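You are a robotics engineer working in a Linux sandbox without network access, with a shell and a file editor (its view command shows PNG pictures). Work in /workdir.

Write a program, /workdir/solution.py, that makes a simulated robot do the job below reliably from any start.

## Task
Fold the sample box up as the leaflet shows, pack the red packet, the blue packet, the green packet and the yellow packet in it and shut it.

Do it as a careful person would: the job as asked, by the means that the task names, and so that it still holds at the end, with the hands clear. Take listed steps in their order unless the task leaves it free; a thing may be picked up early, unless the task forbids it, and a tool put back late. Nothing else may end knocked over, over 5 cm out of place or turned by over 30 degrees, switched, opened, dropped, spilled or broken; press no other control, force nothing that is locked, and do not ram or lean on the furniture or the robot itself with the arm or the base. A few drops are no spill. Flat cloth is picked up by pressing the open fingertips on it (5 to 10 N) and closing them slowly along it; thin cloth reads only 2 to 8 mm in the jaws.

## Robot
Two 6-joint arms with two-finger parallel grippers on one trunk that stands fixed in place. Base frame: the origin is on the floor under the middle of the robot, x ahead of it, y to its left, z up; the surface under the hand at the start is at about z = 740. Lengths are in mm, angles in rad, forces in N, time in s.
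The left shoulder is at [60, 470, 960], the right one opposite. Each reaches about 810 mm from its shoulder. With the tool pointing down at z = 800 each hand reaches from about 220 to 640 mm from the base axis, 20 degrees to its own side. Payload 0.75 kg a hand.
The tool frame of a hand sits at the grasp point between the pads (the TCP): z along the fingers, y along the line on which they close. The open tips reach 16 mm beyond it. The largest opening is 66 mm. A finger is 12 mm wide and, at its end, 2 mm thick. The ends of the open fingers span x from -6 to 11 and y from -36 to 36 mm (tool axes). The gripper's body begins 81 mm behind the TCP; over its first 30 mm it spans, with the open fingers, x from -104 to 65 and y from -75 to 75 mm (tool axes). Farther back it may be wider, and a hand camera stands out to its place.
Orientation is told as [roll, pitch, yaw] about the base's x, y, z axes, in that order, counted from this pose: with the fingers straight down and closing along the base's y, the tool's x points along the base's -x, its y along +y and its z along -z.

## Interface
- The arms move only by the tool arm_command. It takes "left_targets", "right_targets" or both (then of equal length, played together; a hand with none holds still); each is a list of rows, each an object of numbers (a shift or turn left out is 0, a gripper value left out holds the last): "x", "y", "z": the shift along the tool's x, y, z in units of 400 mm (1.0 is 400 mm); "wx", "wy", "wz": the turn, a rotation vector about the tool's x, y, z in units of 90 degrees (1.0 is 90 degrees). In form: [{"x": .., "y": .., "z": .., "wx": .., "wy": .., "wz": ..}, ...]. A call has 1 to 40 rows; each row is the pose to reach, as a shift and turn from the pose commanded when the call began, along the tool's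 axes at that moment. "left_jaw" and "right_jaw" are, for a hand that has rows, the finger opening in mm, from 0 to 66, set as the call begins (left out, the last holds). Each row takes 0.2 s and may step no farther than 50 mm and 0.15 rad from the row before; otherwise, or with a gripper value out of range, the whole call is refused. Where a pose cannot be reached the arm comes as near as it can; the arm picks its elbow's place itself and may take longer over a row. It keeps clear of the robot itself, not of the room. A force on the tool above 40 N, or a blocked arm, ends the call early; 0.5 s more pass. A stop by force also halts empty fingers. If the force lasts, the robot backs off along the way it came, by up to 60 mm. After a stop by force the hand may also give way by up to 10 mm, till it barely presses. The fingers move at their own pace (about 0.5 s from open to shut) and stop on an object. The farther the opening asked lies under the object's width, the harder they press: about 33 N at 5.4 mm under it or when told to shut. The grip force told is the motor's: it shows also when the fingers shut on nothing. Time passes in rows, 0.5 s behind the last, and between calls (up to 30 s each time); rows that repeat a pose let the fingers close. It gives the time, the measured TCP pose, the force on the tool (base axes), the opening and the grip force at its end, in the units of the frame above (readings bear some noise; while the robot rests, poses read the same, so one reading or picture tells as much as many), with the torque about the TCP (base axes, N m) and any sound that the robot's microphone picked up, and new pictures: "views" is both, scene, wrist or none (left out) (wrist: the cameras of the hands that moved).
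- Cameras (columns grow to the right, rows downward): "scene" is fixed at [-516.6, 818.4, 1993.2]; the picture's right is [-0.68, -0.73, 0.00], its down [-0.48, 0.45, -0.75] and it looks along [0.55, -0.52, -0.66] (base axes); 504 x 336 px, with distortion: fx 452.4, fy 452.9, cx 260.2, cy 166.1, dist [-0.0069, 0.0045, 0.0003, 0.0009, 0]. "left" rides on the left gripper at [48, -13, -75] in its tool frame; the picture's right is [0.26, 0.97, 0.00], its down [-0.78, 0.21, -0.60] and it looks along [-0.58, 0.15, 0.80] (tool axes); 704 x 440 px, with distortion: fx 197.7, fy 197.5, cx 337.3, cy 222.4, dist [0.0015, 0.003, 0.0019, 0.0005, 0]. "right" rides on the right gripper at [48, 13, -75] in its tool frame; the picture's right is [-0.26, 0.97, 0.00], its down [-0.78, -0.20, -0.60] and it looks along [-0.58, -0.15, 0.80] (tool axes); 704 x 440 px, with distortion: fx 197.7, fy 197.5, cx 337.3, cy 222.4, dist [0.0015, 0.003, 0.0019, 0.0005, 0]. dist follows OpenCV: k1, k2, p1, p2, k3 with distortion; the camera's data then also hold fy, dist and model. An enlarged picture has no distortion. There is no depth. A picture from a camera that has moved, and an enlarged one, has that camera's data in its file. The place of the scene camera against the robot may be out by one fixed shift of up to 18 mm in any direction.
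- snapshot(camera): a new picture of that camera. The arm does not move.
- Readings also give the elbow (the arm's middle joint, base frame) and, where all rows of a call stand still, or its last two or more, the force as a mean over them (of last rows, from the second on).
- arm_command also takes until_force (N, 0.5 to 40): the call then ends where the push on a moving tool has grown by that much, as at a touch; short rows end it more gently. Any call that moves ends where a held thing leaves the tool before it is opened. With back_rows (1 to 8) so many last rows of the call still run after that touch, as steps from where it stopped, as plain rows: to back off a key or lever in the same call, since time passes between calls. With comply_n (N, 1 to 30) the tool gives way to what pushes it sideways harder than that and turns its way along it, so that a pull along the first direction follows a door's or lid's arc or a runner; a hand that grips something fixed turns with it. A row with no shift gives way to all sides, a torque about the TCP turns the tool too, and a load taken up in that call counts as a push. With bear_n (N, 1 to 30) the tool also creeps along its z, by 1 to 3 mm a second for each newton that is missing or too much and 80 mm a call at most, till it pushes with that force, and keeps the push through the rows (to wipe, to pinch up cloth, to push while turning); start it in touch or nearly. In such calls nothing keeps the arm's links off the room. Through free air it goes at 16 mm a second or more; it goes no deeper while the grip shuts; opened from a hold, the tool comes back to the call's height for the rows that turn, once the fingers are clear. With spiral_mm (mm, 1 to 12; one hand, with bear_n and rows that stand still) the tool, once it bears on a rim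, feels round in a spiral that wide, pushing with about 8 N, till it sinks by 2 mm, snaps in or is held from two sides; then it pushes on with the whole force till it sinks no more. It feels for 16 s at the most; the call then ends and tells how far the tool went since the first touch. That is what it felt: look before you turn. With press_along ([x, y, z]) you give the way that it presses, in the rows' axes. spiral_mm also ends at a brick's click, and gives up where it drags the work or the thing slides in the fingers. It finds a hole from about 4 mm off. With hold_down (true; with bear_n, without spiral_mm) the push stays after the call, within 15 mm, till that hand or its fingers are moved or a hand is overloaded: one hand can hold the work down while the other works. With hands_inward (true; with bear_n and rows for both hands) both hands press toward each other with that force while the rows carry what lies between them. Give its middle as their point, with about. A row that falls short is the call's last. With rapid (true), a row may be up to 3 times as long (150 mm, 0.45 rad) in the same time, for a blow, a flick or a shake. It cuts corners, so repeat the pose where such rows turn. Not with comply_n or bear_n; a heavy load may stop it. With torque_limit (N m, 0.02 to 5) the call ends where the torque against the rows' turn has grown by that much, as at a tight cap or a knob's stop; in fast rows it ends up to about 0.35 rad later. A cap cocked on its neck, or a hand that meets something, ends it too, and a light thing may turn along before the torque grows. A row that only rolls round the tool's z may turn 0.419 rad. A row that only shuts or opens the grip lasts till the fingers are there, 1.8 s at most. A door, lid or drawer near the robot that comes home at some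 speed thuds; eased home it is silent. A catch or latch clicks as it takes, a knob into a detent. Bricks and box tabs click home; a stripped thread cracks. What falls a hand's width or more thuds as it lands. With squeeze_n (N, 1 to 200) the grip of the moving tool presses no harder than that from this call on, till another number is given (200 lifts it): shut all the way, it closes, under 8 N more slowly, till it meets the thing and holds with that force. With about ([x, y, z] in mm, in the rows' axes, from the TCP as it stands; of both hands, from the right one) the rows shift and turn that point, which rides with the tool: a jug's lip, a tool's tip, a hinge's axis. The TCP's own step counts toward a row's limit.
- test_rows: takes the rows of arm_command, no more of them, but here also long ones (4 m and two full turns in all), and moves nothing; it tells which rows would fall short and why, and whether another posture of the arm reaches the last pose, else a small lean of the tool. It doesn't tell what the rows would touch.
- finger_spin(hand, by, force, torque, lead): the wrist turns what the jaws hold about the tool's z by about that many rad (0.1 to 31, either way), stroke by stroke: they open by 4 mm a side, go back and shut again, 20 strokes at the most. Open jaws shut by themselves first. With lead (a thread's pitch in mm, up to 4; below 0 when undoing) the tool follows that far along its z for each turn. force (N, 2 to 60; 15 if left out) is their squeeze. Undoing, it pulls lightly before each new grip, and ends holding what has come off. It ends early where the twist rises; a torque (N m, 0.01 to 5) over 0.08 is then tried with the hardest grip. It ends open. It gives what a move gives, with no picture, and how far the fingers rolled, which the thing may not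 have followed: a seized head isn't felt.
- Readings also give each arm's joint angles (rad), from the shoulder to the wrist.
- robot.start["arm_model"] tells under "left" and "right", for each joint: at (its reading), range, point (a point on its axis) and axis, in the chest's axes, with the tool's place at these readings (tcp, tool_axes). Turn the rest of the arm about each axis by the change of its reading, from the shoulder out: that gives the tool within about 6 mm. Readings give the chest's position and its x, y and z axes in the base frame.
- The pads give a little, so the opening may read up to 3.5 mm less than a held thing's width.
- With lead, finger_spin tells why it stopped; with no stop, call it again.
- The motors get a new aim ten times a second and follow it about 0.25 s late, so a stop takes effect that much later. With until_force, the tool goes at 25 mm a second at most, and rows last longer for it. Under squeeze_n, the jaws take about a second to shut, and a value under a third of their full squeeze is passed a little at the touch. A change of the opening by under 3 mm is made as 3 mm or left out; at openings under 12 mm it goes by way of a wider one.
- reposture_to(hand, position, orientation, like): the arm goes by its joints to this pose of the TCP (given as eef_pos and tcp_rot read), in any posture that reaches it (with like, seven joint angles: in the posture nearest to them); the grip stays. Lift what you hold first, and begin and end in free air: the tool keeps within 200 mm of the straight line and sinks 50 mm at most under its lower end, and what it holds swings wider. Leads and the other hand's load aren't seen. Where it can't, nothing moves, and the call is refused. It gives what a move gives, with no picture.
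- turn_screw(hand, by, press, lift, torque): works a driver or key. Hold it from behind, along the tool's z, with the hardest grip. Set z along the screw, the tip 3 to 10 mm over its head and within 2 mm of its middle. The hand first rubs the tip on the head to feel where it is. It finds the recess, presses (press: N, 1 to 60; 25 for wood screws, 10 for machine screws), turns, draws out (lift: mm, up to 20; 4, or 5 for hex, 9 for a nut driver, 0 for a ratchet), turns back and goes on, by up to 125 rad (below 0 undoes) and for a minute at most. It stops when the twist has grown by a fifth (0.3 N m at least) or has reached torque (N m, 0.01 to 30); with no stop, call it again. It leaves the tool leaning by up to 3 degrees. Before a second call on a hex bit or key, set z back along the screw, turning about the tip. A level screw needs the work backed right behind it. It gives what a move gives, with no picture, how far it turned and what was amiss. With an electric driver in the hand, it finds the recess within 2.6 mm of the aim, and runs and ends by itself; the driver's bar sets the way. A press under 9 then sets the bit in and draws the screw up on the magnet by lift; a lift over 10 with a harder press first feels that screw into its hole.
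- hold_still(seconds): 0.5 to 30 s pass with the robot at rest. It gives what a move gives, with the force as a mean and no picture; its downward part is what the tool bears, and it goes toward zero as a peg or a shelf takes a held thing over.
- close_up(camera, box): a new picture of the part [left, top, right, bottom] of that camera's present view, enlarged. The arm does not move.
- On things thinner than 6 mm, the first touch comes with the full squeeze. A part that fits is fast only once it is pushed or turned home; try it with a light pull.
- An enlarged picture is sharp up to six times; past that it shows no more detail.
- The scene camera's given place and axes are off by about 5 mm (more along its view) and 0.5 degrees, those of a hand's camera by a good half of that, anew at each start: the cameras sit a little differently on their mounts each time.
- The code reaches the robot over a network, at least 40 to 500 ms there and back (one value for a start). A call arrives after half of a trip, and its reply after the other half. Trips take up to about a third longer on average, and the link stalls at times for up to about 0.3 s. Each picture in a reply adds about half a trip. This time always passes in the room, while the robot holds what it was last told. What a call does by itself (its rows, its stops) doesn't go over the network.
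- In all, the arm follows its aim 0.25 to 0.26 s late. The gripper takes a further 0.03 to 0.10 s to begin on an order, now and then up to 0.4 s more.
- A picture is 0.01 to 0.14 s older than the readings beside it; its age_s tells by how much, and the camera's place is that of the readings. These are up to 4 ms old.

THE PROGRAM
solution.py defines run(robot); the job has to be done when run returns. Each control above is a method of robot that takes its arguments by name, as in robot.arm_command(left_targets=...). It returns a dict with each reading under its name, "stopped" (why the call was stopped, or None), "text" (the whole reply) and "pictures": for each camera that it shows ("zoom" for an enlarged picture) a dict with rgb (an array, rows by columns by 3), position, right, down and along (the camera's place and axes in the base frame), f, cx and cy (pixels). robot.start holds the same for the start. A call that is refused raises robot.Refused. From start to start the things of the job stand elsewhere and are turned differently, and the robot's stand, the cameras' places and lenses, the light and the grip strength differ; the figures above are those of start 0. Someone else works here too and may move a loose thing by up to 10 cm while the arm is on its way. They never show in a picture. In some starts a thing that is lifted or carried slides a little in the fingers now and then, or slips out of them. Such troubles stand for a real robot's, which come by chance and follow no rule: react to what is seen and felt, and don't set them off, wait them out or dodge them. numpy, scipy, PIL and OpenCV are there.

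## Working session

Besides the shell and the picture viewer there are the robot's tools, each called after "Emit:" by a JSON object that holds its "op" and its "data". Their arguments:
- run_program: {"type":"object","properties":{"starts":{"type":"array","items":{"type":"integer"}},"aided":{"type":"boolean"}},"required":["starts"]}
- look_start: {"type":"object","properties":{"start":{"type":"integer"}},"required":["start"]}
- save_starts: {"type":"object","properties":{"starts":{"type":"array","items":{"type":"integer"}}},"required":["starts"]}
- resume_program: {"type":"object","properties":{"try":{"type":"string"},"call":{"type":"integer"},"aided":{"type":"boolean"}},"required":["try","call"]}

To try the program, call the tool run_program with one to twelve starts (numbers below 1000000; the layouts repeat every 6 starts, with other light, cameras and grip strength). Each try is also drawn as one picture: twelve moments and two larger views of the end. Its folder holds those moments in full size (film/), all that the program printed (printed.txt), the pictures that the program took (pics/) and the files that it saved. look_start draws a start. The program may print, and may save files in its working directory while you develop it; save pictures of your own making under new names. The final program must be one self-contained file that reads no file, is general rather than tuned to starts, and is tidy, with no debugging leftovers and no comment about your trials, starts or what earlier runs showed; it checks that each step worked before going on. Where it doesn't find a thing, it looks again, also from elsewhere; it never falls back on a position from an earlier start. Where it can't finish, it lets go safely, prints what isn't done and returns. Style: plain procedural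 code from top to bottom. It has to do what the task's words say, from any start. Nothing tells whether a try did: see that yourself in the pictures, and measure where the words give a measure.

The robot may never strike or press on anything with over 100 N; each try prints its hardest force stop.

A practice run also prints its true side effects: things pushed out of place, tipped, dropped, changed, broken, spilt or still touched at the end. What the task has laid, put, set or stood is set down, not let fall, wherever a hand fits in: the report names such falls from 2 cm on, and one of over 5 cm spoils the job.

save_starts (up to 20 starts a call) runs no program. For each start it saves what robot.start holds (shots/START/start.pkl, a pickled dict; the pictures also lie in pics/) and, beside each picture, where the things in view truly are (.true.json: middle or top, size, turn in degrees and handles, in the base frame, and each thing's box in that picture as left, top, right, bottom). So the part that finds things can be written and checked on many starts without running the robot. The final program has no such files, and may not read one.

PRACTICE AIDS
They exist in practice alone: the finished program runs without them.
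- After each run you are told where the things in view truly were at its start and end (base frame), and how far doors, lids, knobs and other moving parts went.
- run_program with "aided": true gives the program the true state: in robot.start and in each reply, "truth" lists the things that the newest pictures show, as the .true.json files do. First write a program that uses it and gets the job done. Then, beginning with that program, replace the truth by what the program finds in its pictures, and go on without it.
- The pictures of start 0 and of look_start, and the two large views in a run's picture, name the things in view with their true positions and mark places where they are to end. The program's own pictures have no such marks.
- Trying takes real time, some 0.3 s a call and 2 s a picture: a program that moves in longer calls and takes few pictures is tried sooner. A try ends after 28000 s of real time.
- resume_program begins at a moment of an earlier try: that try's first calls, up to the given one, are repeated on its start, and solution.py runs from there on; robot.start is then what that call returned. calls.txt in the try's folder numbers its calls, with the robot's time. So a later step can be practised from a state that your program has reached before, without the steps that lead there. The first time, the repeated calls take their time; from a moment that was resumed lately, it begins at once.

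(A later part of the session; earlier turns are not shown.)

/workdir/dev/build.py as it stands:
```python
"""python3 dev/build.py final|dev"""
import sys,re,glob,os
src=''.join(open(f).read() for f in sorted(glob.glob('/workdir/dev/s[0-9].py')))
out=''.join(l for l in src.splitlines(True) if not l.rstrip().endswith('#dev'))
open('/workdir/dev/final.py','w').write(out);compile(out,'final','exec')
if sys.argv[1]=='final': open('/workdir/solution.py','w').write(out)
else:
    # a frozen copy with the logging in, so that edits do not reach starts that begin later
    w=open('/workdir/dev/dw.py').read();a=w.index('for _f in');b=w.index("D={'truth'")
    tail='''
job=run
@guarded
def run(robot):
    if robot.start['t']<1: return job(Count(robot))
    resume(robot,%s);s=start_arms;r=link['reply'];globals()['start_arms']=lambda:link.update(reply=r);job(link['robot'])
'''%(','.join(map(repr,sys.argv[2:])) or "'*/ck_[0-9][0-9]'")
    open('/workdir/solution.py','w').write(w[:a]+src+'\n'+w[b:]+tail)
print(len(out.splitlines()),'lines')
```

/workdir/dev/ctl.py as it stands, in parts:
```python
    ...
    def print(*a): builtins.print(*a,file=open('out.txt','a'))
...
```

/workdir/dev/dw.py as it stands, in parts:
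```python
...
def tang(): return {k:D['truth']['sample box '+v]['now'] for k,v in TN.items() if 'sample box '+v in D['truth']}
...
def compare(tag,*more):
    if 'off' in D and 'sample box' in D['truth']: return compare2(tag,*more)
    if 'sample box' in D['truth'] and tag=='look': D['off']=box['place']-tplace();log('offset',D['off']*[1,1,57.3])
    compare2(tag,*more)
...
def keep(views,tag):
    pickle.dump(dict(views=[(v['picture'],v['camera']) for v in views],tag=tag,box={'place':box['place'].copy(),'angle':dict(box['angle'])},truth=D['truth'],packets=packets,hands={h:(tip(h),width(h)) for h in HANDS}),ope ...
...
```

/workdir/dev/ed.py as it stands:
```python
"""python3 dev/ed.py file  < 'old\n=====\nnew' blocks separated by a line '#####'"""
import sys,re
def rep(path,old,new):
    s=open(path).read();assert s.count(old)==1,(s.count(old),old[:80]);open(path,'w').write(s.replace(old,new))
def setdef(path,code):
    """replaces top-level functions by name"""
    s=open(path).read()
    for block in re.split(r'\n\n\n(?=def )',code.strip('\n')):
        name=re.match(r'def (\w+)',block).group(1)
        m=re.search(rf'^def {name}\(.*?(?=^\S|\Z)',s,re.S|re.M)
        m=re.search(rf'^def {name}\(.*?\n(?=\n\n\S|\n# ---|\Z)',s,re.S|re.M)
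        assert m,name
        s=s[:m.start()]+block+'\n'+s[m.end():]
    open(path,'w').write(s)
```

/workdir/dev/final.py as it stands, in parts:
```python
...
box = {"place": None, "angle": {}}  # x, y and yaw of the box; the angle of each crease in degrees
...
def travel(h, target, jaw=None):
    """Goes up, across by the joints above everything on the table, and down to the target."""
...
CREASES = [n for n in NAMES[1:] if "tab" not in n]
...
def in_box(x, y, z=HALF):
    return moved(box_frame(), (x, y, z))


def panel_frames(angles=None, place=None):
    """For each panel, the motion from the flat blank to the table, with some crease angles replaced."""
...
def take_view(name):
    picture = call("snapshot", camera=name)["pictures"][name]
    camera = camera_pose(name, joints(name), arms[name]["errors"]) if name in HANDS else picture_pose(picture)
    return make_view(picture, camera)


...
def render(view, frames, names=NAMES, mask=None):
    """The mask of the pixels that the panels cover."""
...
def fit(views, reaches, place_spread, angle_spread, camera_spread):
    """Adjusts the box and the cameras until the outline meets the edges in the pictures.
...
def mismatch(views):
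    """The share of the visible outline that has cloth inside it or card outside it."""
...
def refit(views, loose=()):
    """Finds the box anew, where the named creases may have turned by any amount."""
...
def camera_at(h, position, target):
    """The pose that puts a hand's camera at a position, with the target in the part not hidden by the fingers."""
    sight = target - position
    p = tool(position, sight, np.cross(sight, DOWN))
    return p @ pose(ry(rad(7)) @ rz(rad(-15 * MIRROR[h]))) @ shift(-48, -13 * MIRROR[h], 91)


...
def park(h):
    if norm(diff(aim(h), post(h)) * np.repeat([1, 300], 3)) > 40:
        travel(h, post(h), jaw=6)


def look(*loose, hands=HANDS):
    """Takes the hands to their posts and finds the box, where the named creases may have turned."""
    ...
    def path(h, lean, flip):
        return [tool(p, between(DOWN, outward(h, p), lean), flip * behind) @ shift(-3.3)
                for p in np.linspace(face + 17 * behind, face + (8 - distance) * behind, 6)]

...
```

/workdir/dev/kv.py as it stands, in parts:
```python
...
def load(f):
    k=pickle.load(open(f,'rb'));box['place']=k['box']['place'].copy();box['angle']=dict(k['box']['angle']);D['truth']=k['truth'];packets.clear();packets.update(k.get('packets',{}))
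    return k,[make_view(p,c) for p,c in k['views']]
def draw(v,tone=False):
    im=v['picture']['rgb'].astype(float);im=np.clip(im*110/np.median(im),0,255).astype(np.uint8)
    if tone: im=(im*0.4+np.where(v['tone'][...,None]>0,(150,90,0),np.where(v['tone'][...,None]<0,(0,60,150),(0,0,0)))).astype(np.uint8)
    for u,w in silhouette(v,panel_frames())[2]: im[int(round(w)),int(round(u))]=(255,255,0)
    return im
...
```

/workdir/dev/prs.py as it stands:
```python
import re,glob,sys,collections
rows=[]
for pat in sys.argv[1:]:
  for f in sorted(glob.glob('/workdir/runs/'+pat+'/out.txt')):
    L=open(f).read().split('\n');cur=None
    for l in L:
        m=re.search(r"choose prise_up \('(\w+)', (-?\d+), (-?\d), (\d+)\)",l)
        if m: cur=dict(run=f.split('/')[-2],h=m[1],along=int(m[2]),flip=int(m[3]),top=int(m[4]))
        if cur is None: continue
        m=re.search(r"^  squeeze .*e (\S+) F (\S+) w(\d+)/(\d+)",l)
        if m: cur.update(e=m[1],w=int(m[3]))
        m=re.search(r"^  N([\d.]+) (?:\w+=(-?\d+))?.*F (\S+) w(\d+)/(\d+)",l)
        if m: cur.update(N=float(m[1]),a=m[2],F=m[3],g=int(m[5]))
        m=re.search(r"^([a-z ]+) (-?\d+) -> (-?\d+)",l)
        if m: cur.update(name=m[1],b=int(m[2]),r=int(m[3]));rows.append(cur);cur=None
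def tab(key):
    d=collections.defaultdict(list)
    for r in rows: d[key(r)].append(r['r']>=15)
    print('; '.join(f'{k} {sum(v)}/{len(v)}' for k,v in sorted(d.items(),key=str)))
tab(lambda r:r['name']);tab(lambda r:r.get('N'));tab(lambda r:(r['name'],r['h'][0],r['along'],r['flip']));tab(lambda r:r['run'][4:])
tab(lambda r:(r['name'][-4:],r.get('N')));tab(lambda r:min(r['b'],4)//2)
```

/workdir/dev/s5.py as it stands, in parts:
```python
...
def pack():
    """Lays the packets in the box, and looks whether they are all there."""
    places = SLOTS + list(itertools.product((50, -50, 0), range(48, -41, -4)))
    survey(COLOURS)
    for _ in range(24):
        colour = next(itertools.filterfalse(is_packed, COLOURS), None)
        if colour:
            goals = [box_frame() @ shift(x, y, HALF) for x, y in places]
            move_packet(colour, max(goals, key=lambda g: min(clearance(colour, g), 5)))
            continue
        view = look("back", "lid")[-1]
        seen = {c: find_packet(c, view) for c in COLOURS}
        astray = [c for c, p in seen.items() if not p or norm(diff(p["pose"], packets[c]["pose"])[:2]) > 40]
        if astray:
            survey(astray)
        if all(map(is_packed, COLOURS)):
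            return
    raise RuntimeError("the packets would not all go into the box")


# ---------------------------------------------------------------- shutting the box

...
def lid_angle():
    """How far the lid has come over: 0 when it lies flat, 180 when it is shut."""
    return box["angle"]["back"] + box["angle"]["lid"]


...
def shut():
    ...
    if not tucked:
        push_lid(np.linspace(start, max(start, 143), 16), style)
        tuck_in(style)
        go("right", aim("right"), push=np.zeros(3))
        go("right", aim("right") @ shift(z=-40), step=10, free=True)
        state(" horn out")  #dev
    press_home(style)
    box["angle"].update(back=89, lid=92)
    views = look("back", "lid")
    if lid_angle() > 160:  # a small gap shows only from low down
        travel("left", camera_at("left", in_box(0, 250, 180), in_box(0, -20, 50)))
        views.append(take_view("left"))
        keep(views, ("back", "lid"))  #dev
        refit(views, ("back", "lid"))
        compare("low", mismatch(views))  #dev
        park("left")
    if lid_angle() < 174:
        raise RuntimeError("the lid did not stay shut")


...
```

```bash
cd /workdir && cat dev/s2.py
```

```text
# ---------------------------------------------------------------- the box

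HALF = 1.5  # half the thickness of the card


def mirrored(outline):
    return [(-x, y) for x, y in outline[::-1]]


def symmetric(half):
    return half + mirrored(half)


# name: (parent, point on the crease, direction of the crease, outline), all on the flat blank
PANELS = {
    "floor": (None, (0, 0), (1, 0), symmetric([(101.5, -81.5), (101.5, 81.5)])),
    "front": ("floor", (0, -81.5), (-1, 0), symmetric([(103, -131.5), (103, -81.5)])),
    "top": ("front", (0, -131.5), (-1, 0), symmetric([(99, -138), (99, -131.5)])),
    "inner": ("top", (0, -138), (-1, 0), symmetric([(96, -187.5), (98.7, -138)])),
    "back": ("floor", (0, 81.5), (1, 0), symmetric([(101.5, 81.5), (101.5, 132)])),
    "lid": ("back", (0, 132), (1, 0), symmetric([(97, 132), (97, 284.5)])),
    "tuck": ("lid", (0, 284.5), (1, 0), symmetric([(91.7, 284.5), (80.3, 326)])),
}
for sign, end, flip in ((-1, "near", mirrored), (1, "far", list)):
    PANELS[f"{end} side"] = ("floor", (sign * 101.5, 0), (0, -sign),
                             flip([(101.5, -79), (151.7, -79), (151.7, 79), (101.5, 79)]))
    PANELS[f"{end} front ear"] = (f"{end} side", (0, -78.5), (-1, 0), flip(
        [(104.7, -139), (139.5, -139), (149.5, -119.3), (149.5, -78.5), (104.7, -78.5)]))
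    PANELS[f"{end} back ear"] = (f"{end} side", (0, 78.5), (1, 0), flip(
        [(104.7, 78.5), (149.5, 78.5), (149.5, 115.8), (139.3, 135.5), (104.7, 135.5)]))
    PANELS[f"{end} wing"] = ("lid", (sign * 97, 0), (0, -sign), flip(
        [(97, 138), (105.7, 139.7), (113.3, 144.7), (122, 154.4), (131.2, 168.3), (139, 184.2), (139, 261.3),
         (97, 277.8)]))
    PANELS[f"{end} tab"] = ("inner", (0, -187.5), (-1, 0), flip(
        [(40, -190.7), (72, -190.7), (72, -187.5), (40, -187.5)]))
NAMES = list(PANELS)
CREASES = [n for n in NAMES[1:] if "tab" not in n]


def with_children(name):
    return [name] + [c for n in NAMES if PANELS[n][0] == name for c in with_children(n)]


def rim(name, spacing):
    """Points along the outline of a panel, with the direction of the outline at each."""
    corners = np.array(PANELS[name][3], float)
    points = []
    for a, b in zip(corners, np.roll(corners, -1, 0)):
        count = max(1, int(norm(b - a) / spacing))
        points += [np.r_[a + (b - a) * (i + 0.5) / count, (b - a) / norm(b - a)] for i in range(count)]
    return np.array(points)


def on_panel(name, points):
    corners = np.array(PANELS[name][3], float)
    edges = np.roll(corners, -1, 0) - corners
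    return (((points[:, None] - corners) * edges[:, ::-1] * (1, -1)).sum(-1) < 0).all(1)


def box_frame(place=None):
    x, y, yaw = box["place"] if place is None else place
    return pose(rz(yaw), (x, y, TABLE + HALF))


def in_box(x, y, z=HALF):
    return moved(box_frame(), (x, y, z))


def panel_frames(angles=None, place=None):
    """For each panel, the motion from the flat blank to the table, with some crease angles replaced."""
    angle = {**box["angle"], **(angles or {})}
    frames = {"floor": box_frame(place)}
    for name in NAMES[1:]:
        parent, point, (ax, ay), _ = PANELS[name]
        a, point = rad(angle.get(name, 0)), np.r_[point, 0]
        r = rx(ax * a) if ax else ry(ay * a)
        frames[name] = frames[parent] @ pose(r, point - r @ point)
    return frames


def crease(name, along=0, frames=None):
    """A point on a crease, its direction, and the outward and inward directions of the parent panel."""
    parent, point, direction, _ = PANELS[name]
    frame = (frames or panel_frames())[parent]
    axis, up = frame[:3, :2] @ direction, frame[:3, 2]
    return moved(frame, np.r_[point + along * np.abs(direction), 0]), axis, np.cross(up, axis), up


RIM = np.vstack([np.column_stack([rim(n, 4), np.full(len(rim(n, 4)), i)]) for i, n in enumerate(NAMES)])
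SLABS = {n: np.array([(x, y, z) for x, y in PANELS[n][3] for z in (-HALF, HALF)]) for n in NAMES}
CARRIES = np.array([[n in with_children(c) for c in CREASES] for n in NAMES])
PACKET = np.array([76, 47, 26.0])
PACKET_CORNERS = np.array(list(itertools.product((-0.5, 0.5), (-0.5, 0.5), (0, 1)))) * PACKET


def obstacles(but=()):
    """Points on everything that stands up from the table."""
    frames = panel_frames()
    points = np.vstack([moved(frames[n], np.vstack([np.c_[rim(n, 25)[:, :2], np.zeros(len(rim(n, 25)))], SLABS[n]]))
                        for n in NAMES if n not in but] + [moved(p["pose"], PACKET_CORNERS) for p in packets.values()])
    return points[points[:, 2] > TABLE + 8]


# ---------------------------------------------------------------- seeing

def picture_pose(picture):
    axes = np.column_stack([picture["right"], picture["down"], picture["along"]])
    return pose(Rotation.from_matrix(axes).as_matrix(), picture["position"])


def make_view(picture, camera):
    """A picture with its camera pose and its colours, balanced on the teal cloth of the table."""
    rgb = cv2.GaussianBlur(picture["rgb"].astype(np.float32), (0, 0), 0.8) + 4
    red, green, blue = np.moveaxis(rgb, 2, 0)
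    warm, sandy, lit = np.log(red / green), np.log(green / blue), rgb.max(2) > 28
    cloth = (warm < -0.18) & (np.abs(sandy) < 0.25) & lit
    if cloth.mean() > 0.03:
        warm, sandy = warm - np.median(warm[cloth]) - 0.32, sandy - np.median(sandy[cloth]) + 0.05
    card = (warm > 0.12) & (sandy > 0.21) & lit
    cloth = (warm < -0.08) & (np.abs(sandy - 0.05) < 0.24) & lit
    # The rim of the table has the colour of card, so only what lies within the bounds of the cloth counts.
    bounds, broad = np.zeros(lit.shape, np.uint8), cv2.morphologyEx(cloth.astype(np.uint8), cv2.MORPH_OPEN, np.ones((4, 4)))
    if broad.any():
        cv2.fillConvexPoly(bounds, cv2.convexHull(cv2.findNonZero(broad)), 1)
    masks = {"red": (warm > 0.8) & (sandy < 0.22), "blue": (warm < -0.12) & (sandy < -0.24),
             "green": (warm < -0.3) & (sandy > 0.25), "yellow": (warm < 0.45) & (sandy > 0.95)}
    return {"picture": picture, "camera": camera, "contrast": red - green,
            "tone": (card.astype(np.float32) - cloth) * bounds, **{c: mask & lit for c, mask in masks.items()}}


def take_view(name):
    picture = call("snapshot", camera=name)["pictures"][name]
    camera = camera_pose(name, joints(name), arms[name]["errors"]) if name in HANDS else picture_pose(picture)
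    return make_view(picture, camera)


def project(view, points):
    """Pixels of points, and the points in the camera's frame."""
    p, camera = view["picture"], view["camera"]
    local = (points - camera[:3, 3]) @ camera[:3, :3]
    x, y = (np.clip(local[..., i] / np.maximum(local[..., 2], 1), -20, 20) for i in (0, 1))
    k1, k2, p1, p2, k3 = p.get("dist", np.zeros(5))
    r = np.minimum(x * x + y * y, 6)
    gain = 1 + r * (k1 + r * (k2 + r * k3))
    x, y = x * gain + 2 * p1 * x * y + p2 * (r + 2 * x * x), y * gain + p1 * (r + 2 * y * y) + 2 * p2 * x * y
    return np.stack([p["cx"] + p["f"] * x, p["cy"] + p.get("fy", p["f"]) * y], -1), local


def sample(image, pixels, smooth=False):
    """Values of an image at pixels; zero outside it."""
    if smooth:
        return cv2.remap(image, pixels.astype(np.float32), None, cv2.INTER_LINEAR, borderMode=cv2.BORDER_REPLICATE)
    u, v = np.moveaxis(np.rint(pixels).astype(int), -1, 0)
    rows, columns = image.shape
    return image[v % rows, u % columns] * ((u >= 0) & (u < columns) & (v >= 0) & (v < rows))


def render(view, frames, names=NAMES, mask=None):
    """The mask of the pixels that the panels cover."""
    mask = np.zeros(view["tone"].shape, np.uint8) if mask is None else mask.copy()
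    for name in names:
        corners = SLABS[name]
        halves = (corners + np.roll(corners, 2, 0)) / 2
        pixels, local = project(view, moved(frames[name], np.vstack([corners, halves])))
        if (local[:, 2] > 5).sum() > 3:
            cv2.fillConvexPoly(mask, cv2.convexHull(np.int32(pixels[local[:, 2] > 5] * 16)), 1, shift=4)
    return mask


def silhouette(view, frames):
    """Points on the outline of the box as a camera sees it: panel, position, pixel and outward direction."""
    panel = RIM[:, 4].astype(int)
    m = np.array([frames[n] for n in NAMES])[panel]
    middle = np.einsum("nij,nj->ni", m[:, :3, :2], RIM[:, :2]) + m[:, :3, 3]
    along, face = np.einsum("nij,nj->ni", m[:, :3, :2], RIM[:, 2:4]), m[:, :3, 2]
    pixel = project(view, middle)[0]
    out = (project(view, middle + along)[0] - pixel)[:, ::-1] * (1, -1)
    out /= norm(out, axis=1, keepdims=True) + 1e-9

    def outwards(direction):
        return np.sign(((project(view, middle + direction)[0] - pixel) * out).sum(1))[:, None]

    out *= outwards(np.cross(along, face))
    points = middle + face * HALF * outwards(face)
    pixel, local = project(view, points)
    keep = (local[:, 2] > 25) & (pixel > 4).all(1) & (pixel < np.array(view["tone"].shape[::-1]) - 5).all(1)
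    keep &= sample(render(view, frames), pixel + 2.2 * out) == 0
    return panel[keep], points[keep], pixel[keep], out[keep]


def match_edges(view, frames, reach):
    """For each outline point, the nearest place within reach where card gives way to cloth."""
    panel, points, pixel, out = silhouette(view, frames)
    if not len(panel):
        return panel, points, pixel, out
    offsets = np.arange(-reach - 3, reach + 4.0)
    lines = pixel[:, None] + offsets[:, None] * out[:, None]
    profile, tone = sample(view["contrast"], lines, smooth=True), sample(view["tone"], lines)
    slope = profile[:, :-2] - profile[:, 2:]
    before, here, after = slope[:, 1:-3], slope[:, 2:-2], slope[:, 3:-1]
    edge = (here >= before) & (here > after) & (here > 0.4 * (profile[:, :-6] - profile[:, 6:]))
    edge &= (tone[:, :-6] > 0) & (tone[:, 6:] < 0)
    at = np.arange(len(panel)), np.where(edge, np.abs(offsets[3:-3]), np.inf).argmin(1)
    fraction = 0.5 * (before - after)[at] / np.minimum((before - 2 * here + after)[at], -1e-6)
    found, seen = edge.any(1), pixel + (offsets[3:-3][at[1]] + fraction)[:, None] * out
    return panel[found], points[found], seen[found], out[found]


def fit(views, reaches, place_spread, angle_spread, camera_spread):
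    """Adjusts the box and the cameras until the outline meets the edges in the pictures.

    The spreads tell how far each may be off. Returns the information matrix and the misses in pixels.
    """
    shared = 3 + len(CREASES)
    spread = np.r_[place_spread, place_spread, place_spread / 150, rad([angle_spread.get(n, 0) for n in CREASES]),
                   np.tile(np.repeat(camera_spread, 3), len(views))] + 1e-6
    change, prior = np.zeros(len(spread)), np.diag(spread ** -2.0)
    for reach in reaches:
        frames = panel_frames()
        pivots, axes = np.array([crease(n, 0, frames)[:2] for n in CREASES]).transpose(1, 0, 2)
        slopes, misses = [], []
        for i, view in enumerate(views):
            panel, points, seen, out = match_edges(view, frames, reach)
            pixel, local = project(view, points)
            camera, depth = view["camera"], local[:, 2:]
            pull = np.c_[out, -(out * local[:, :2]).sum(1, keepdims=True) / depth] @ camera[:3, :3].T
            pull *= view["picture"]["f"] / depth
            j = np.zeros((len(points), len(spread)))
            j[:, :2], j[:, 2] = pull[:, :2], np.cross(points - frames["floor"][:3, 3], pull)[:, 2]
            j[:, 3:shared] = (np.cross(axes, points[:, None] - pivots) * pull[:, None]).sum(-1) * CARRIES[panel]
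            j[:, shared + 6 * i:shared + 6 * i + 6] = -np.c_[pull, np.cross(points - camera[:3, 3], pull)]
            slopes.append(j)
            misses.append(((pixel - seen) * out).sum(1))
        j, miss, step = np.vstack(slopes), np.concatenate(misses), np.zeros(len(spread))
        for narrowing in (3, 4.5, 6, 7.5):
            scale = max(reach / narrowing, 0.5)
            weight = 1 / (1 + ((miss + j @ step) / scale) ** 2) ** 2 / scale ** 2
            information = j.T @ (j * weight[:, None]) + prior
            step = -np.linalg.solve(information, j.T @ (weight * miss) + prior @ change)
        change += step
        box["place"] = box["place"] + step[:3]
        for name, d in zip(CREASES, np.degrees(step[3:shared])):
            box["angle"][name] = box["angle"].get(name, 0) + d
        for view, d in zip(views, step[shared:].reshape(-1, 6)):
            view["camera"] = twist(d, view["camera"][:3, 3]) @ view["camera"]
    return information, np.abs(miss + j @ step)


def mismatch(views):
    """The share of the visible outline that has cloth inside it or card outside it."""
    good = bad = 0
    for view in views:
        frames = panel_frames()
        _, points, pixel, out = silhouette(view, frames)
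        margin = (2 + 3 * view["picture"]["f"] / project(view, points)[1][:, 2:]) * out
        inside, outside = sample(view["tone"], pixel - margin), sample(view["tone"], pixel + margin)
        clear = sample(cv2.dilate(render(view, frames), np.ones((3, 3))), pixel + margin) == 0
        good += (clear & (inside > 0) & (outside < 0)).sum()
        bad += (clear & (inside == outside) & (inside != 0)).sum()
    return (bad + 1) / (good + bad + 1)


def search_place(views, reach, step, yaw_reach, yaw_step, loose=()):
    """Tries a grid of places for the one that has card inside the panels and cloth around them."""
    frames, swung = panel_frames(), [c for n in loose for c in with_children(n)]
    rims = {n: rim(n, 22) for n in CREASES + ["floor"] if n not in swung and n != "top"}
    inside, outside = (np.vstack([moved(frames[n], np.c_[r[:, :2] + d * r[:, :1:-1] * (-1, 1), 0 * r[:, 0]])
                                  for n, r in rims.items()]) for d in (4, -6))
    probes = []
    for view in views:
        covered = sum(render(view, panel_frames({n: a for n in loose})) for a in (0, 45, 90))
        clear = outside[sample(covered, project(view, outside)[0]) == 0]
        probes.append((view, np.vstack([inside, clear]), np.r_[np.ones(len(inside)), -np.ones(len(clear))]))
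    offsets = np.array([(x, y, 0.0) for x, y in itertools.product(range(-reach, reach + 1, step), repeat=2)])
    best = (-np.inf, None)
    for degrees in range(-yaw_reach, yaw_reach + 1, yaw_step):
        spin = turn(-DOWN, degrees, frames["floor"][:3, 3])
        score = sum(sample(view["tone"], project(view, moved(spin, points) + offsets[:, None])[0]) @ wanted
                    for view, points, wanted in probes) - norm(offsets, axis=1) / 40 - abs(degrees) / 60
        if score.max() > best[0]:
            best = (score.max(), offsets[score.argmax()] + (0, 0, rad(degrees)))
    box["place"] = box["place"] + best[1]


def search_angles(views, names):
    """Tries all angles of some creases for those whose outline covers card and spares cloth."""
    swung, now = {c for n in names for c in with_children(n)}, np.array([box["angle"].get(n, 0) for n in names])
    # The other panels are drawn a little too large, as their blurred fringe would pass for more card.
    still = [cv2.dilate(render(v, panel_frames(), set(NAMES) - swung), np.ones((5, 5))) for v in views]

    def score(angles):
        frames = panel_frames(dict(zip(names, angles)))
        covered = sum(v["tone"][render(v, frames, swung, mask) > 0].sum() for v, mask in zip(views, still))
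        return covered - np.abs(angles - now).sum() / 2

    best = now
    for grid in ((range(0, 121, 12), 0), (range(-12, 13, 3), 1)):
        best = max([best] + [grid[1] * best + a for a in itertools.product(grid[0], repeat=len(names))], key=score)
    box["angle"].update(zip(names, best))


def refit(views, loose=()):
    """Finds the box anew, where the named creases may have turned by any amount."""
    search_place(views, 24, 4, 6, 2, loose)
    search_angles(views, loose)
    fit(views, (8, 5), 6, {n: 5 for n in loose}, (0.1, 0.0003))
    search_angles(views, loose)
    fit(views, (5, 4, 3, 2), 3, {n: 4 if n in loose else 0.4 for n in CREASES}, (0.15, 0.0004))


def camera_at(h, position, target):
    """The pose that puts a hand's camera at a position, with the target in the part not hidden by the fingers."""
    sight = target - position
    p = tool(position, sight, np.cross(sight, DOWN))
    return p @ pose(ry(rad(7)) @ rz(rad(-15 * MIRROR[h]))) @ shift(-48, -13 * MIRROR[h], 91)


def post(h):
    """The pose from which a hand looks along the box, out of the other hand's way."""
    stand, target = ((0, 395), (0, 190)) if h == "left" else ((0, -255), (0, -50))
    away = np.maximum(in_box(*stand)[:2] - SHOULDER[h][:2], (240, -np.inf))
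    position = SHOULDER[h][:2] + away * min(1, 490 / norm(away))
    return camera_at(h, np.r_[position, TABLE + 375], in_box(*target))


def park(h):
    if norm(diff(aim(h), post(h)) * np.repeat([1, 300], 3)) > 40:
        travel(h, post(h), jaw=6)


def look(*loose, hands=HANDS):
    """Takes the hands to their posts and finds the box, where the named creases may have turned."""
    for h in sorted(hands, key=lambda h: aim(h)[2, 3]):
        park(h)
    views = [take_view(h) for h in hands]
    keep(views, loose)  #dev
    refit(views, loose)
    if mismatch(views) > 0.15:
        log("  search wide", mismatch(views))  #dev
        search_place(views, 144, 12, 42, 6, loose)
        refit(views, loose)
    compare("look", mismatch(views))  #dev
    return views


def calibrate_view(h):
    """Sights the flat blank and solves for the errors of the arm from all its sightings so far."""
    arm, view = arms[h], take_view(h)
    keep([view], ("cal", h, joints(h)))  #dev
    information, miss = fit([view], (30, 30, 20, 12, 8, 5, 3, 2)[2 * (len(arm["sightings"]) > 2):], 0, {}, (12, 0.07))
    if (miss < 1).sum() < 60 or (miss < 1).mean() < 0.8:
        log("cal BAD", h, len(miss), (miss < 1).sum())  #dev
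        return
    cov = 9 * inv(information)[-6:, -6:] + np.diag(np.repeat([0.2, 0.001], 3)) ** 2
    arm["sightings"].append((joints(h), view["camera"], np.linalg.cholesky(inv(cov)).T))

    def misses(x):
        return np.concatenate([weight @ diff(camera_pose(h, q, x * CALIBRATION_SPREAD), camera)
                               for q, camera, weight in arm["sightings"]])

    x = arm["errors"] / CALIBRATION_SPREAD
    for tolerance in (1e9, 1e9, 30, 30):
        r = misses(x)
        j = np.column_stack([(misses(x + e * 1e-3) - r) / 1e-3 for e in np.eye(18)])
        weight = np.repeat(1 / (1 + (r.reshape(-1, 6) ** 2).sum(1) / tolerance), 6)
        x = x - np.linalg.solve(j.T @ (j * weight[:, None]) + np.eye(18), j.T @ (weight * r) + x)
    arm["errors"] = x * CALIBRATION_SPREAD
    arm["unmount"] = inv(twist(arm["errors"][12:], BENCH))
    arm["chi"] = (misses(x).reshape(-1, 6) ** 2).sum(1)  #dev


def outward(h, point):
    away = (point - SHOULDER[h]) * (1, 1, 0)
    return away / norm(away)


def calibrate():
    """Learns where the fingertips and cameras truly are, with the flat blank as the ruler."""
    spots = (((-70, 60, 150), 5, 0, 0), ((-110, 120, 90), 25, 0.3, -60), ((-20, 90, 110), 15, -0.3, 50),
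             ((20, 0, 130), 40, 0, -30), ((-100, -20, 100), 10, 0.25, -85), ((-60, 50, 70), 35, -0.25, 25))
    for h in HANDS:
        s, arms[h]["sightings"] = -MIRROR[h], []
        park(h)
        calibrate_view(h)
        for (x, y, z), lean, sideways, roll in spots:
            point = moved(box_frame(), (x, s * y - 40 * (s < 0), z))
            away, closing = outward(h, point), rz(box["place"][2] + rad(s * roll))[:, 1]
            for more in range(0, 60, 5):
                target = tool(point, between(DOWN, away, lean + more) + s * sideways * np.cross(away, DOWN), closing)
                q = joints_for(h, target)
                if q is not None and q[2] > 0.65:
                    travel(h, target)
                    calibrate_view(h)
                    break
        park(h)
        calibrate_view(h)
        log("cal", h, arms[h]["chi"], arms[h]["errors"][:6] * 1000, arms[h]["errors"][6:9], arms[h]["errors"][12:15])  #dev
        if len(arms[h]["sightings"]) < 4:
            raise RuntimeError("the blank could not be seen well enough")
    # The blank was first placed by the scene camera; what both arms agree on is that camera's error.
    common = twist(-np.mean([arms[h]["errors"][12:] for h in HANDS], 0) * (1, 1, 0, 0, 0, 1), BENCH)
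    for arm in arms.values():
        mount = common @ twist(arm["errors"][12:], BENCH)
        arm["errors"][12:], arm["unmount"] = diff(mount @ shift(*BENCH), shift(*BENCH)), inv(mount)
    frame = common @ box_frame()
    box["place"] = np.r_[frame[:2, 3], np.arctan2(frame[1, 0], frame[0, 0])]


def find_blank():
    """Finds the flat blank anywhere on the table, and calibrates the arms on it."""
    box["place"] = np.array([420.0, 0, 0])
    views = [take_view(h) for h in HANDS]
    for h, y in (("right", -400), ("left", 400)):
        travel(h, tool((300, y, 1000), DOWN, (0, 1, 0)), jaw=66)
    scene = take_view("scene")
    search_place([scene] + views, 340, 20, 70, 7)
    search_place([scene], 36, 6, 9, 3)
    fit([scene], (6, 4, 3, 2), 10, {}, (0, 0))
    compare("blank", mismatch([scene]))  #dev
    calibrate()
    look()


def packet_faces(band):
    """The coloured faces of a packet, each with its outward direction: the band on top and the walls of the tray."""
    x, y, z = PACKET * (0.5, 0.5, 1)
    faces = [([(-x, -band, z), (x, -band, z), (x, band, z), (-x, band, z)], (0, 0, 1))]
    for s in (-1, 1):
        faces += [([(s * x, -y, 0), (s * x, y, 0), (s * x, y, z), (s * x, -y, z)], (s, 0, 0)),
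                  ([(-x, s * y, 0), (x, s * y, 0), (x, s * y, 19), (-x, s * y, 19)], (0, s, 0))]
    return [np.array(part, float) for part in zip(*faces)]


def match_packet(view, patch, middle):
    """The pose of a packet near a point that covers a patch of pixels best, and the overlap, from 0 to 1."""
    left, top, columns, rows = cv2.boundingRect(patch) + np.array([-40, -40, 80, 80])
    patch = np.pad(patch, 40)[top + 40:top + 40 + rows, left + 40:left + 40 + columns]

    def place(x):
        return pose(rz(x[2] / 40), (x[0], x[1], TABLE + 1))

    def overlap(x):
        eye, drawn = moved(inv(place(x)), view["camera"][:3, 3]), np.zeros_like(patch)
        shown = corners[((eye - corners[:, 0]) * normals).sum(1) > 0]
        for pixels in project(view, moved(place(x), shown))[0] - (left, top):
            cv2.fillConvexPoly(drawn, np.int32(pixels * 16), 1, shift=4)
        return (drawn & patch).sum() / (drawn | patch).sum()

    fits = []
    for corners, normals in (packet_faces(12), packet_faces(23)):  # right way up, or upside down
        x = max((np.r_[middle[:2], 40 * rad(a)] for a in range(0, 180, 15)), key=overlap)
        for step in (8, 8, 8, 4, 4, 4, 2, 2, 2, 1, 1, 1, 0.5, 0.5):
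            for axis in np.eye(3):
                x = max((x, x + step * axis, x - step * axis), key=overlap)
        fits.append({"pose": place(x), "match": overlap(x)})
    return max(fits, key=lambda f: f["match"])


def find_packet(colour, view):
    """The packet that fits a patch of a colour on the table best, or None."""
    picture, camera = view["picture"], view["camera"]
    count, labels = cv2.connectedComponents(cv2.dilate(view[colour].astype(np.uint8), np.ones((7, 7))))
    fits = []
    for label in range(1, count):
        patch = ((labels == label) & view[colour]).astype(np.uint8)
        centre = np.argwhere(patch).mean(0)[::-1]
        ray = camera[:3, :3] @ np.r_[(centre - (picture["cx"], picture["cy"])) / picture["f"], 1]
        depth = (TABLE + 22 - camera[2, 3]) / ray[2]
        middle, scale = camera[:3, 3] + depth * ray, depth / picture["f"]
        if depth > 0 and patch.sum() * scale ** 2 > 250 and norm((middle - BENCH)[:2] * (1.4, 1)) < 600:
            lettering = np.ones((int(3 / scale) * 2 + 1,) * 2)
            fits.append(match_packet(view, cv2.morphologyEx(patch, cv2.MORPH_CLOSE, lettering), middle))
    return max(fits, key=lambda f: f["match"], default=None)
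```

```bash
cd /workdir && cat dev/kv.py; cat dev/ev.py; grep -H "^low" runs/*/out.txt | cut -c1-200
```

```text
import sys;sys.path.insert(0,'/workdir/dev')
from dw import *
from PIL import Image
def load(f):
    k=pickle.load(open(f,'rb'));box['place']=k['box']['place'].copy();box['angle']=dict(k['box']['angle']);D['truth']=k['truth'];packets.clear();packets.update(k.get('packets',{}))
    return k,[make_view(p,c) for p,c in k['views']]
def draw(v,tone=False):
    im=v['picture']['rgb'].astype(float);im=np.clip(im*110/np.median(im),0,255).astype(np.uint8)
    if tone: im=(im*0.4+np.where(v['tone'][...,None]>0,(150,90,0),np.where(v['tone'][...,None]<0,(0,60,150),(0,0,0)))).astype(np.uint8)
    for u,w in silhouette(v,panel_frames())[2]: im[int(round(w)),int(round(u))]=(255,255,0)
    return im
if __name__=='__main__':
    rows=[]
    for f in sys.argv[1:]:
        k,vs=load(f)
        if k['tag'] and k['tag'][0]!='cal' or not k['tag']: refit(vs,k['tag'])
        print(f,k['tag'],box['place'],{n:round(a) for n,a in box['angle'].items() if abs(a)>2},mismatch(vs))
        rows.append(np.hstack([draw(v,i)[:300,120:560] for v in vs for i in(0,1)][:4]))
    Image.fromarray(np.vstack(rows)).save('/workdir/dev/m.png');print('ok')
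"""evaluates refit on kept views: python3 dev/ev.py run-globs"""
import sys;sys.path.insert(0,'/workdir/dev')
from kv import *
import multiprocessing as mp
def one(f):
    k,vs=load(f)
    if k['tag'] and k['tag'][0] in('cal','packets') or 'sample box' not in k['truth']: return None
    refit(vs,k['tag']);m=mismatch(vs)
    if m>0.15: search_place(vs,144,12,42,6,k['tag']);refit(vs,k['tag'])
    t=tang();return f,k['tag'],(box['place']-tplace())*[1,1,57.3],{n:box['angle'].get(n,0)-t[n] for n in t},m,mismatch(vs)
if __name__=='__main__':
  with mp.Pool(4) as pool:
    for d in [d for g in sys.argv[1:] for d in sorted(glob.glob('/workdir/runs/'+g))]:
        rs=[r for r in pool.map(one,sorted(glob.glob(d+'/k*.pkl'))) if r]
        if not rs: continue
        off=np.median([r[2] for r in rs],0);e=np.array([r[2]-off for r in rs]);la=np.array([r[3][n] for r in rs for n in r[1] if n in r[3]]+[0])
        print(d[-11:],len(rs),'rms',np.sqrt((e**2).mean(0)),'max',np.abs(e).max(0),'loose rms %.1f max %.0f'%(np.sqrt((la**2).mean()),np.abs(la).max()),'mism max %.2f'%max(r[4] for r in rs))
        for r,x in zip(rs,e):
            bad={SN[n]:round(r[3][n]) for n in r[1] if n in r[3] and abs(r[3][n])>7}
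            if bad or np.abs(x*[1,1,2]).max()>3.5 or r[4]>0.15: print('    ',r[0][-9:],r[1],x,bad,round(r[4],2),round(r[5],2))
runs/079_start24/out.txt:low err -1.3,1.1,0.2 nbe-9 fbe-8 | 0.04 | fbe=89 box 419,-23,17 c517 t1372 r125 cpu2
runs/080_start31/out.txt:low err 1.1,-1.5,0.2 nbe-9 fbe-9 top-12 inner+13 lid-2 tuck-2 nw-2 fw-3 | 0.0 | nbe=90 fbe=90 back=88 box 409,-22,14 c699 t1784 r1537 cpu29
runs/080_start32/out.txt:low err -0.6,-0.3,0.0 nbe-9 fbe-8 top-4 inner+4 tuck-3 | 0.0 | fs=90 nbe=89 fbe=89 box 409,-37,16 c534 t1339 r1184 cpu23
runs/080_start33/out.txt:low err 0.7,-3.6,-0.0 nbe-3 fbe-6 top-5 inner+6 lid-6 nw-2 fw-2 | 0.15 | fbe=89 back=87 box 404,-26,15 c632 t1572 r1359 cpu26
runs/080_start33/out.txt:low err 0.7,-2.8,-0.0 nbe-3 fbe-6 top-5 inner+6 nw-2 fw-2 | 0.03 | back=87 box 404,-27,15 c651 t1626 r1409 cpu29
```

```bash
cd /workdir && cat > dev/t1.py <<'E'
import sys;sys.path.insert(0,'/workdir/dev')
from kv import *
ims=[]
for f in ['080_start33/k0632','080_start33/k0651','080_start31/k0699','080_start32/k0534','079_start24/k0517']:
    out=[]
    k,vs=load('/workdir/runs/'+f+'.pkl');t=tang();refit(vs,('back','lid'));out.append((box['angle']['back'],box['angle']['lid'],mismatch(vs)))
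    if len(ims)<2: ims.append(np.hstack([draw(vs[-1],i)[60:330,170:520] for i in (0,1)]))
    for b,l in ((88,92),(86,86),(84,80)):
        k,vs=load('/workdir/runs/'+f+'.pkl');box['angle'].update(back=b,lid=l)
        fit(vs,(8,5,4,3,2),4,{n:4 if n in('back','lid') else .4 for n in CREASES},(.15,.0004));out.append((box['angle']['back'],box['angle']['lid'],mismatch(vs)))
    print(f,'true',t['back'],t['lid'],*[f'| {a:.0f} {b:.0f} {m:.2f}' for a,b,m in out])
Image.fromarray(np.vstack(ims)).resize((1400,1080)).save('/workdir/dev/m.png')
E
python3 dev/t1.py
```

```text
080_start33/k0632 true 87.4 92.1 | 87 86 0.15 | 87 86 0.16 | 87 89 0.11 | 87 85 0.17
080_start33/k0651 true 87.4 91.7 | 87 91 0.03 | 87 91 0.03 | 87 89 0.04 | 87 85 0.18
080_start31/k0699 true 88.0 92.7 | 87 91 0.00 | 87 89 0.00 | 87 86 0.12 | 87 85 0.12
080_start32/k0534 true 87.4 91.3 | 86 92 0.00 | 87 90 0.01 | 87 90 0.01 | 87 86 0.13
079_start24/k0517 true 87.4 92.4 | 87 92 0.04 | 87 90 0.09 | 87 90 0.09 | 87 85 0.18
```

View /workdir/dev/m.png

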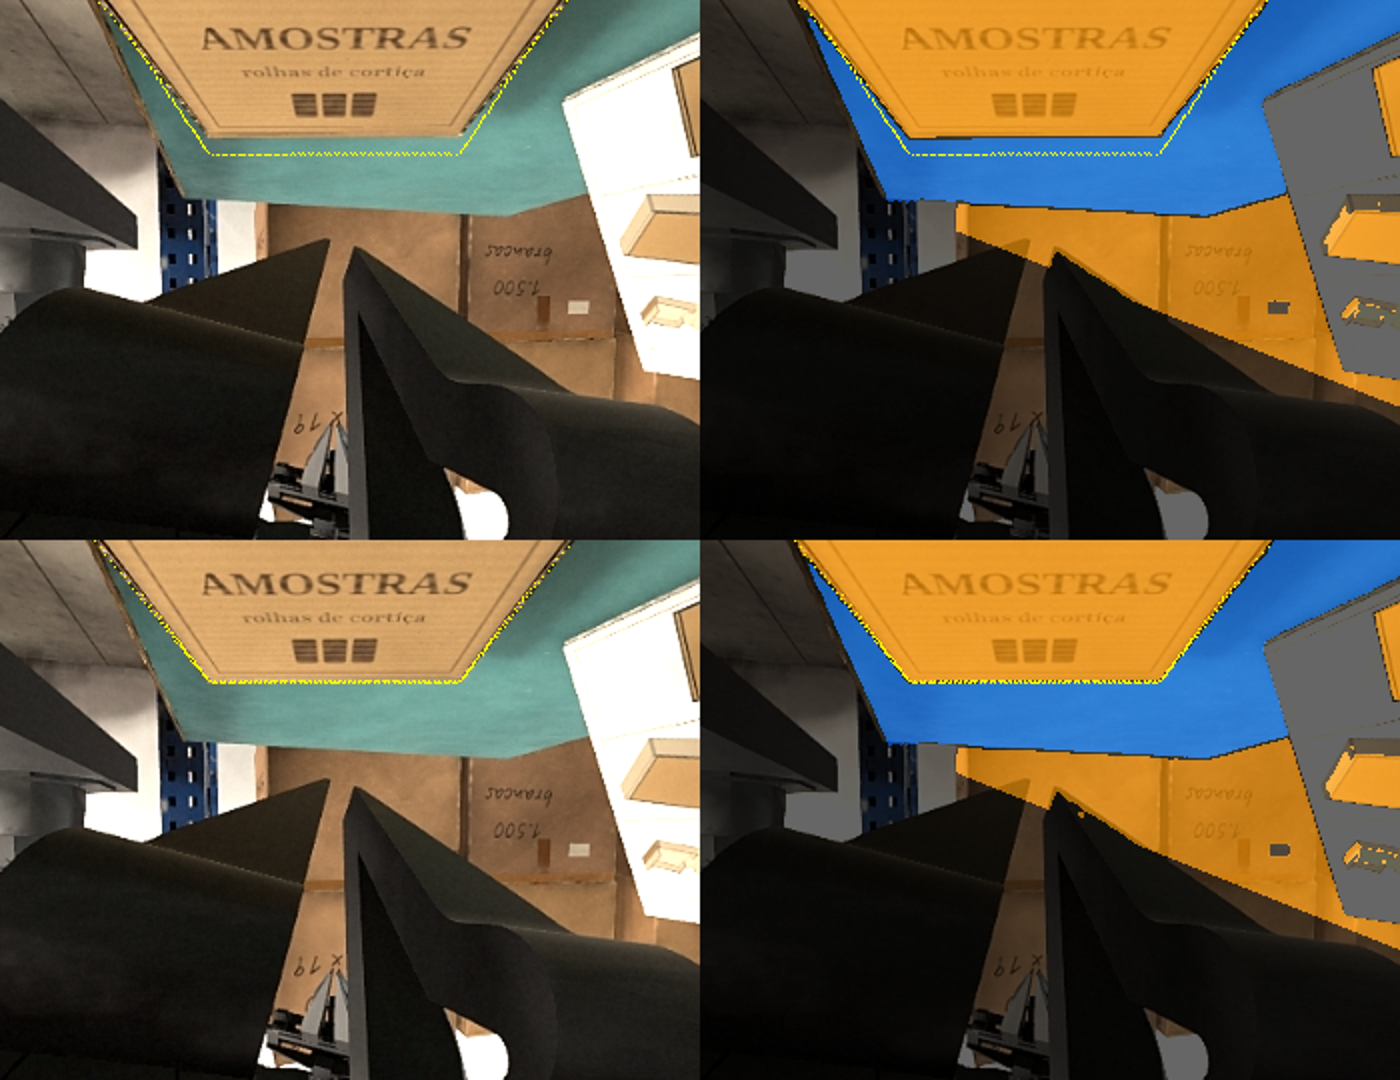

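```bash
cd /workdir && cat > dev/t1.py <<'E'
import sys;sys.path.insert(0,'/workdir/dev')
from kv import *
for f in ['080_start33/k0632','080_start33/k0651','080_start31/k0699','080_start32/k0534','079_start24/k0517']:
    k,vs=load('/workdir/runs/'+f+'.pkl');t=tang();v=vs[-1]
    s=[v["tone"][render(v, panel_frames({"back": 88, "lid": a})) > 0].sum() for a in range(94,82,-1)]
    print(f,'true',t['back'],t['lid'],np.array(s-max(s),int))
E
python3 dev/t1.py
```

```text
080_start33/k0632 true 87.4 92.1 [    0     0     0     0    -3  -278  -591  -800 -1099 -1432 -1663 -1969]
080_start33/k0651 true 87.4 91.7 [    0     0     0     0    -4  -284  -602  -798 -1131 -1472 -1670 -2019]
080_start31/k0699 true 88.0 92.7 [    0     0     0     0   -13  -132  -379  -668  -862 -1144 -1487 -1682]
080_start32/k0534 true 87.4 91.3 [    0     0     0     0   -20  -259  -518  -757 -1037 -1299 -1562 -1854]
079_start24/k0517 true 87.4 92.4 [    0     0     0     0    -3  -279  -597  -830 -1150 -1492 -1783 -2076]
```

```bash
cd /workdir && python3 - <<'E'
import sys;sys.path.insert(0,'dev')
from ed import *
rep('dev/s5.py','''    views = look("back", "lid")
    if lid_angle() > 160:  # a small gap shows only from low down
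        travel("left", camera_at("left", in_box(0, 250, 180), in_box(0, -20, 50)))
        views.append(take_view("left"))
        keep(views, ("back", "lid"))  #dev
        refit(views, ("back", "lid"))
        compare("low", mismatch(views))  #dev
        park("left")
    if lid_angle() < 174:
''','''    look("back", "lid")
    if lid_angle() > 160:  # a small gap shows only from low down
        travel("left", camera_at("left", in_box(0, 250, 180), in_box(0, -20, 50)))
        view = take_view("left")
        keep([view], ("back", "lid"))  #dev
        box["angle"].update(max(({"back": 88, "lid": a} for a in range(92, 64, -1)),
                                key=lambda angles: view["tone"][render(view, panel_frames(angles)) > 0].sum()))
        compare("low", mismatch([view]))  #dev
        park("left")
    if lid_angle() < 175:
''')
E
python3 dev/build.py dev
```

```text
1693 lines
```

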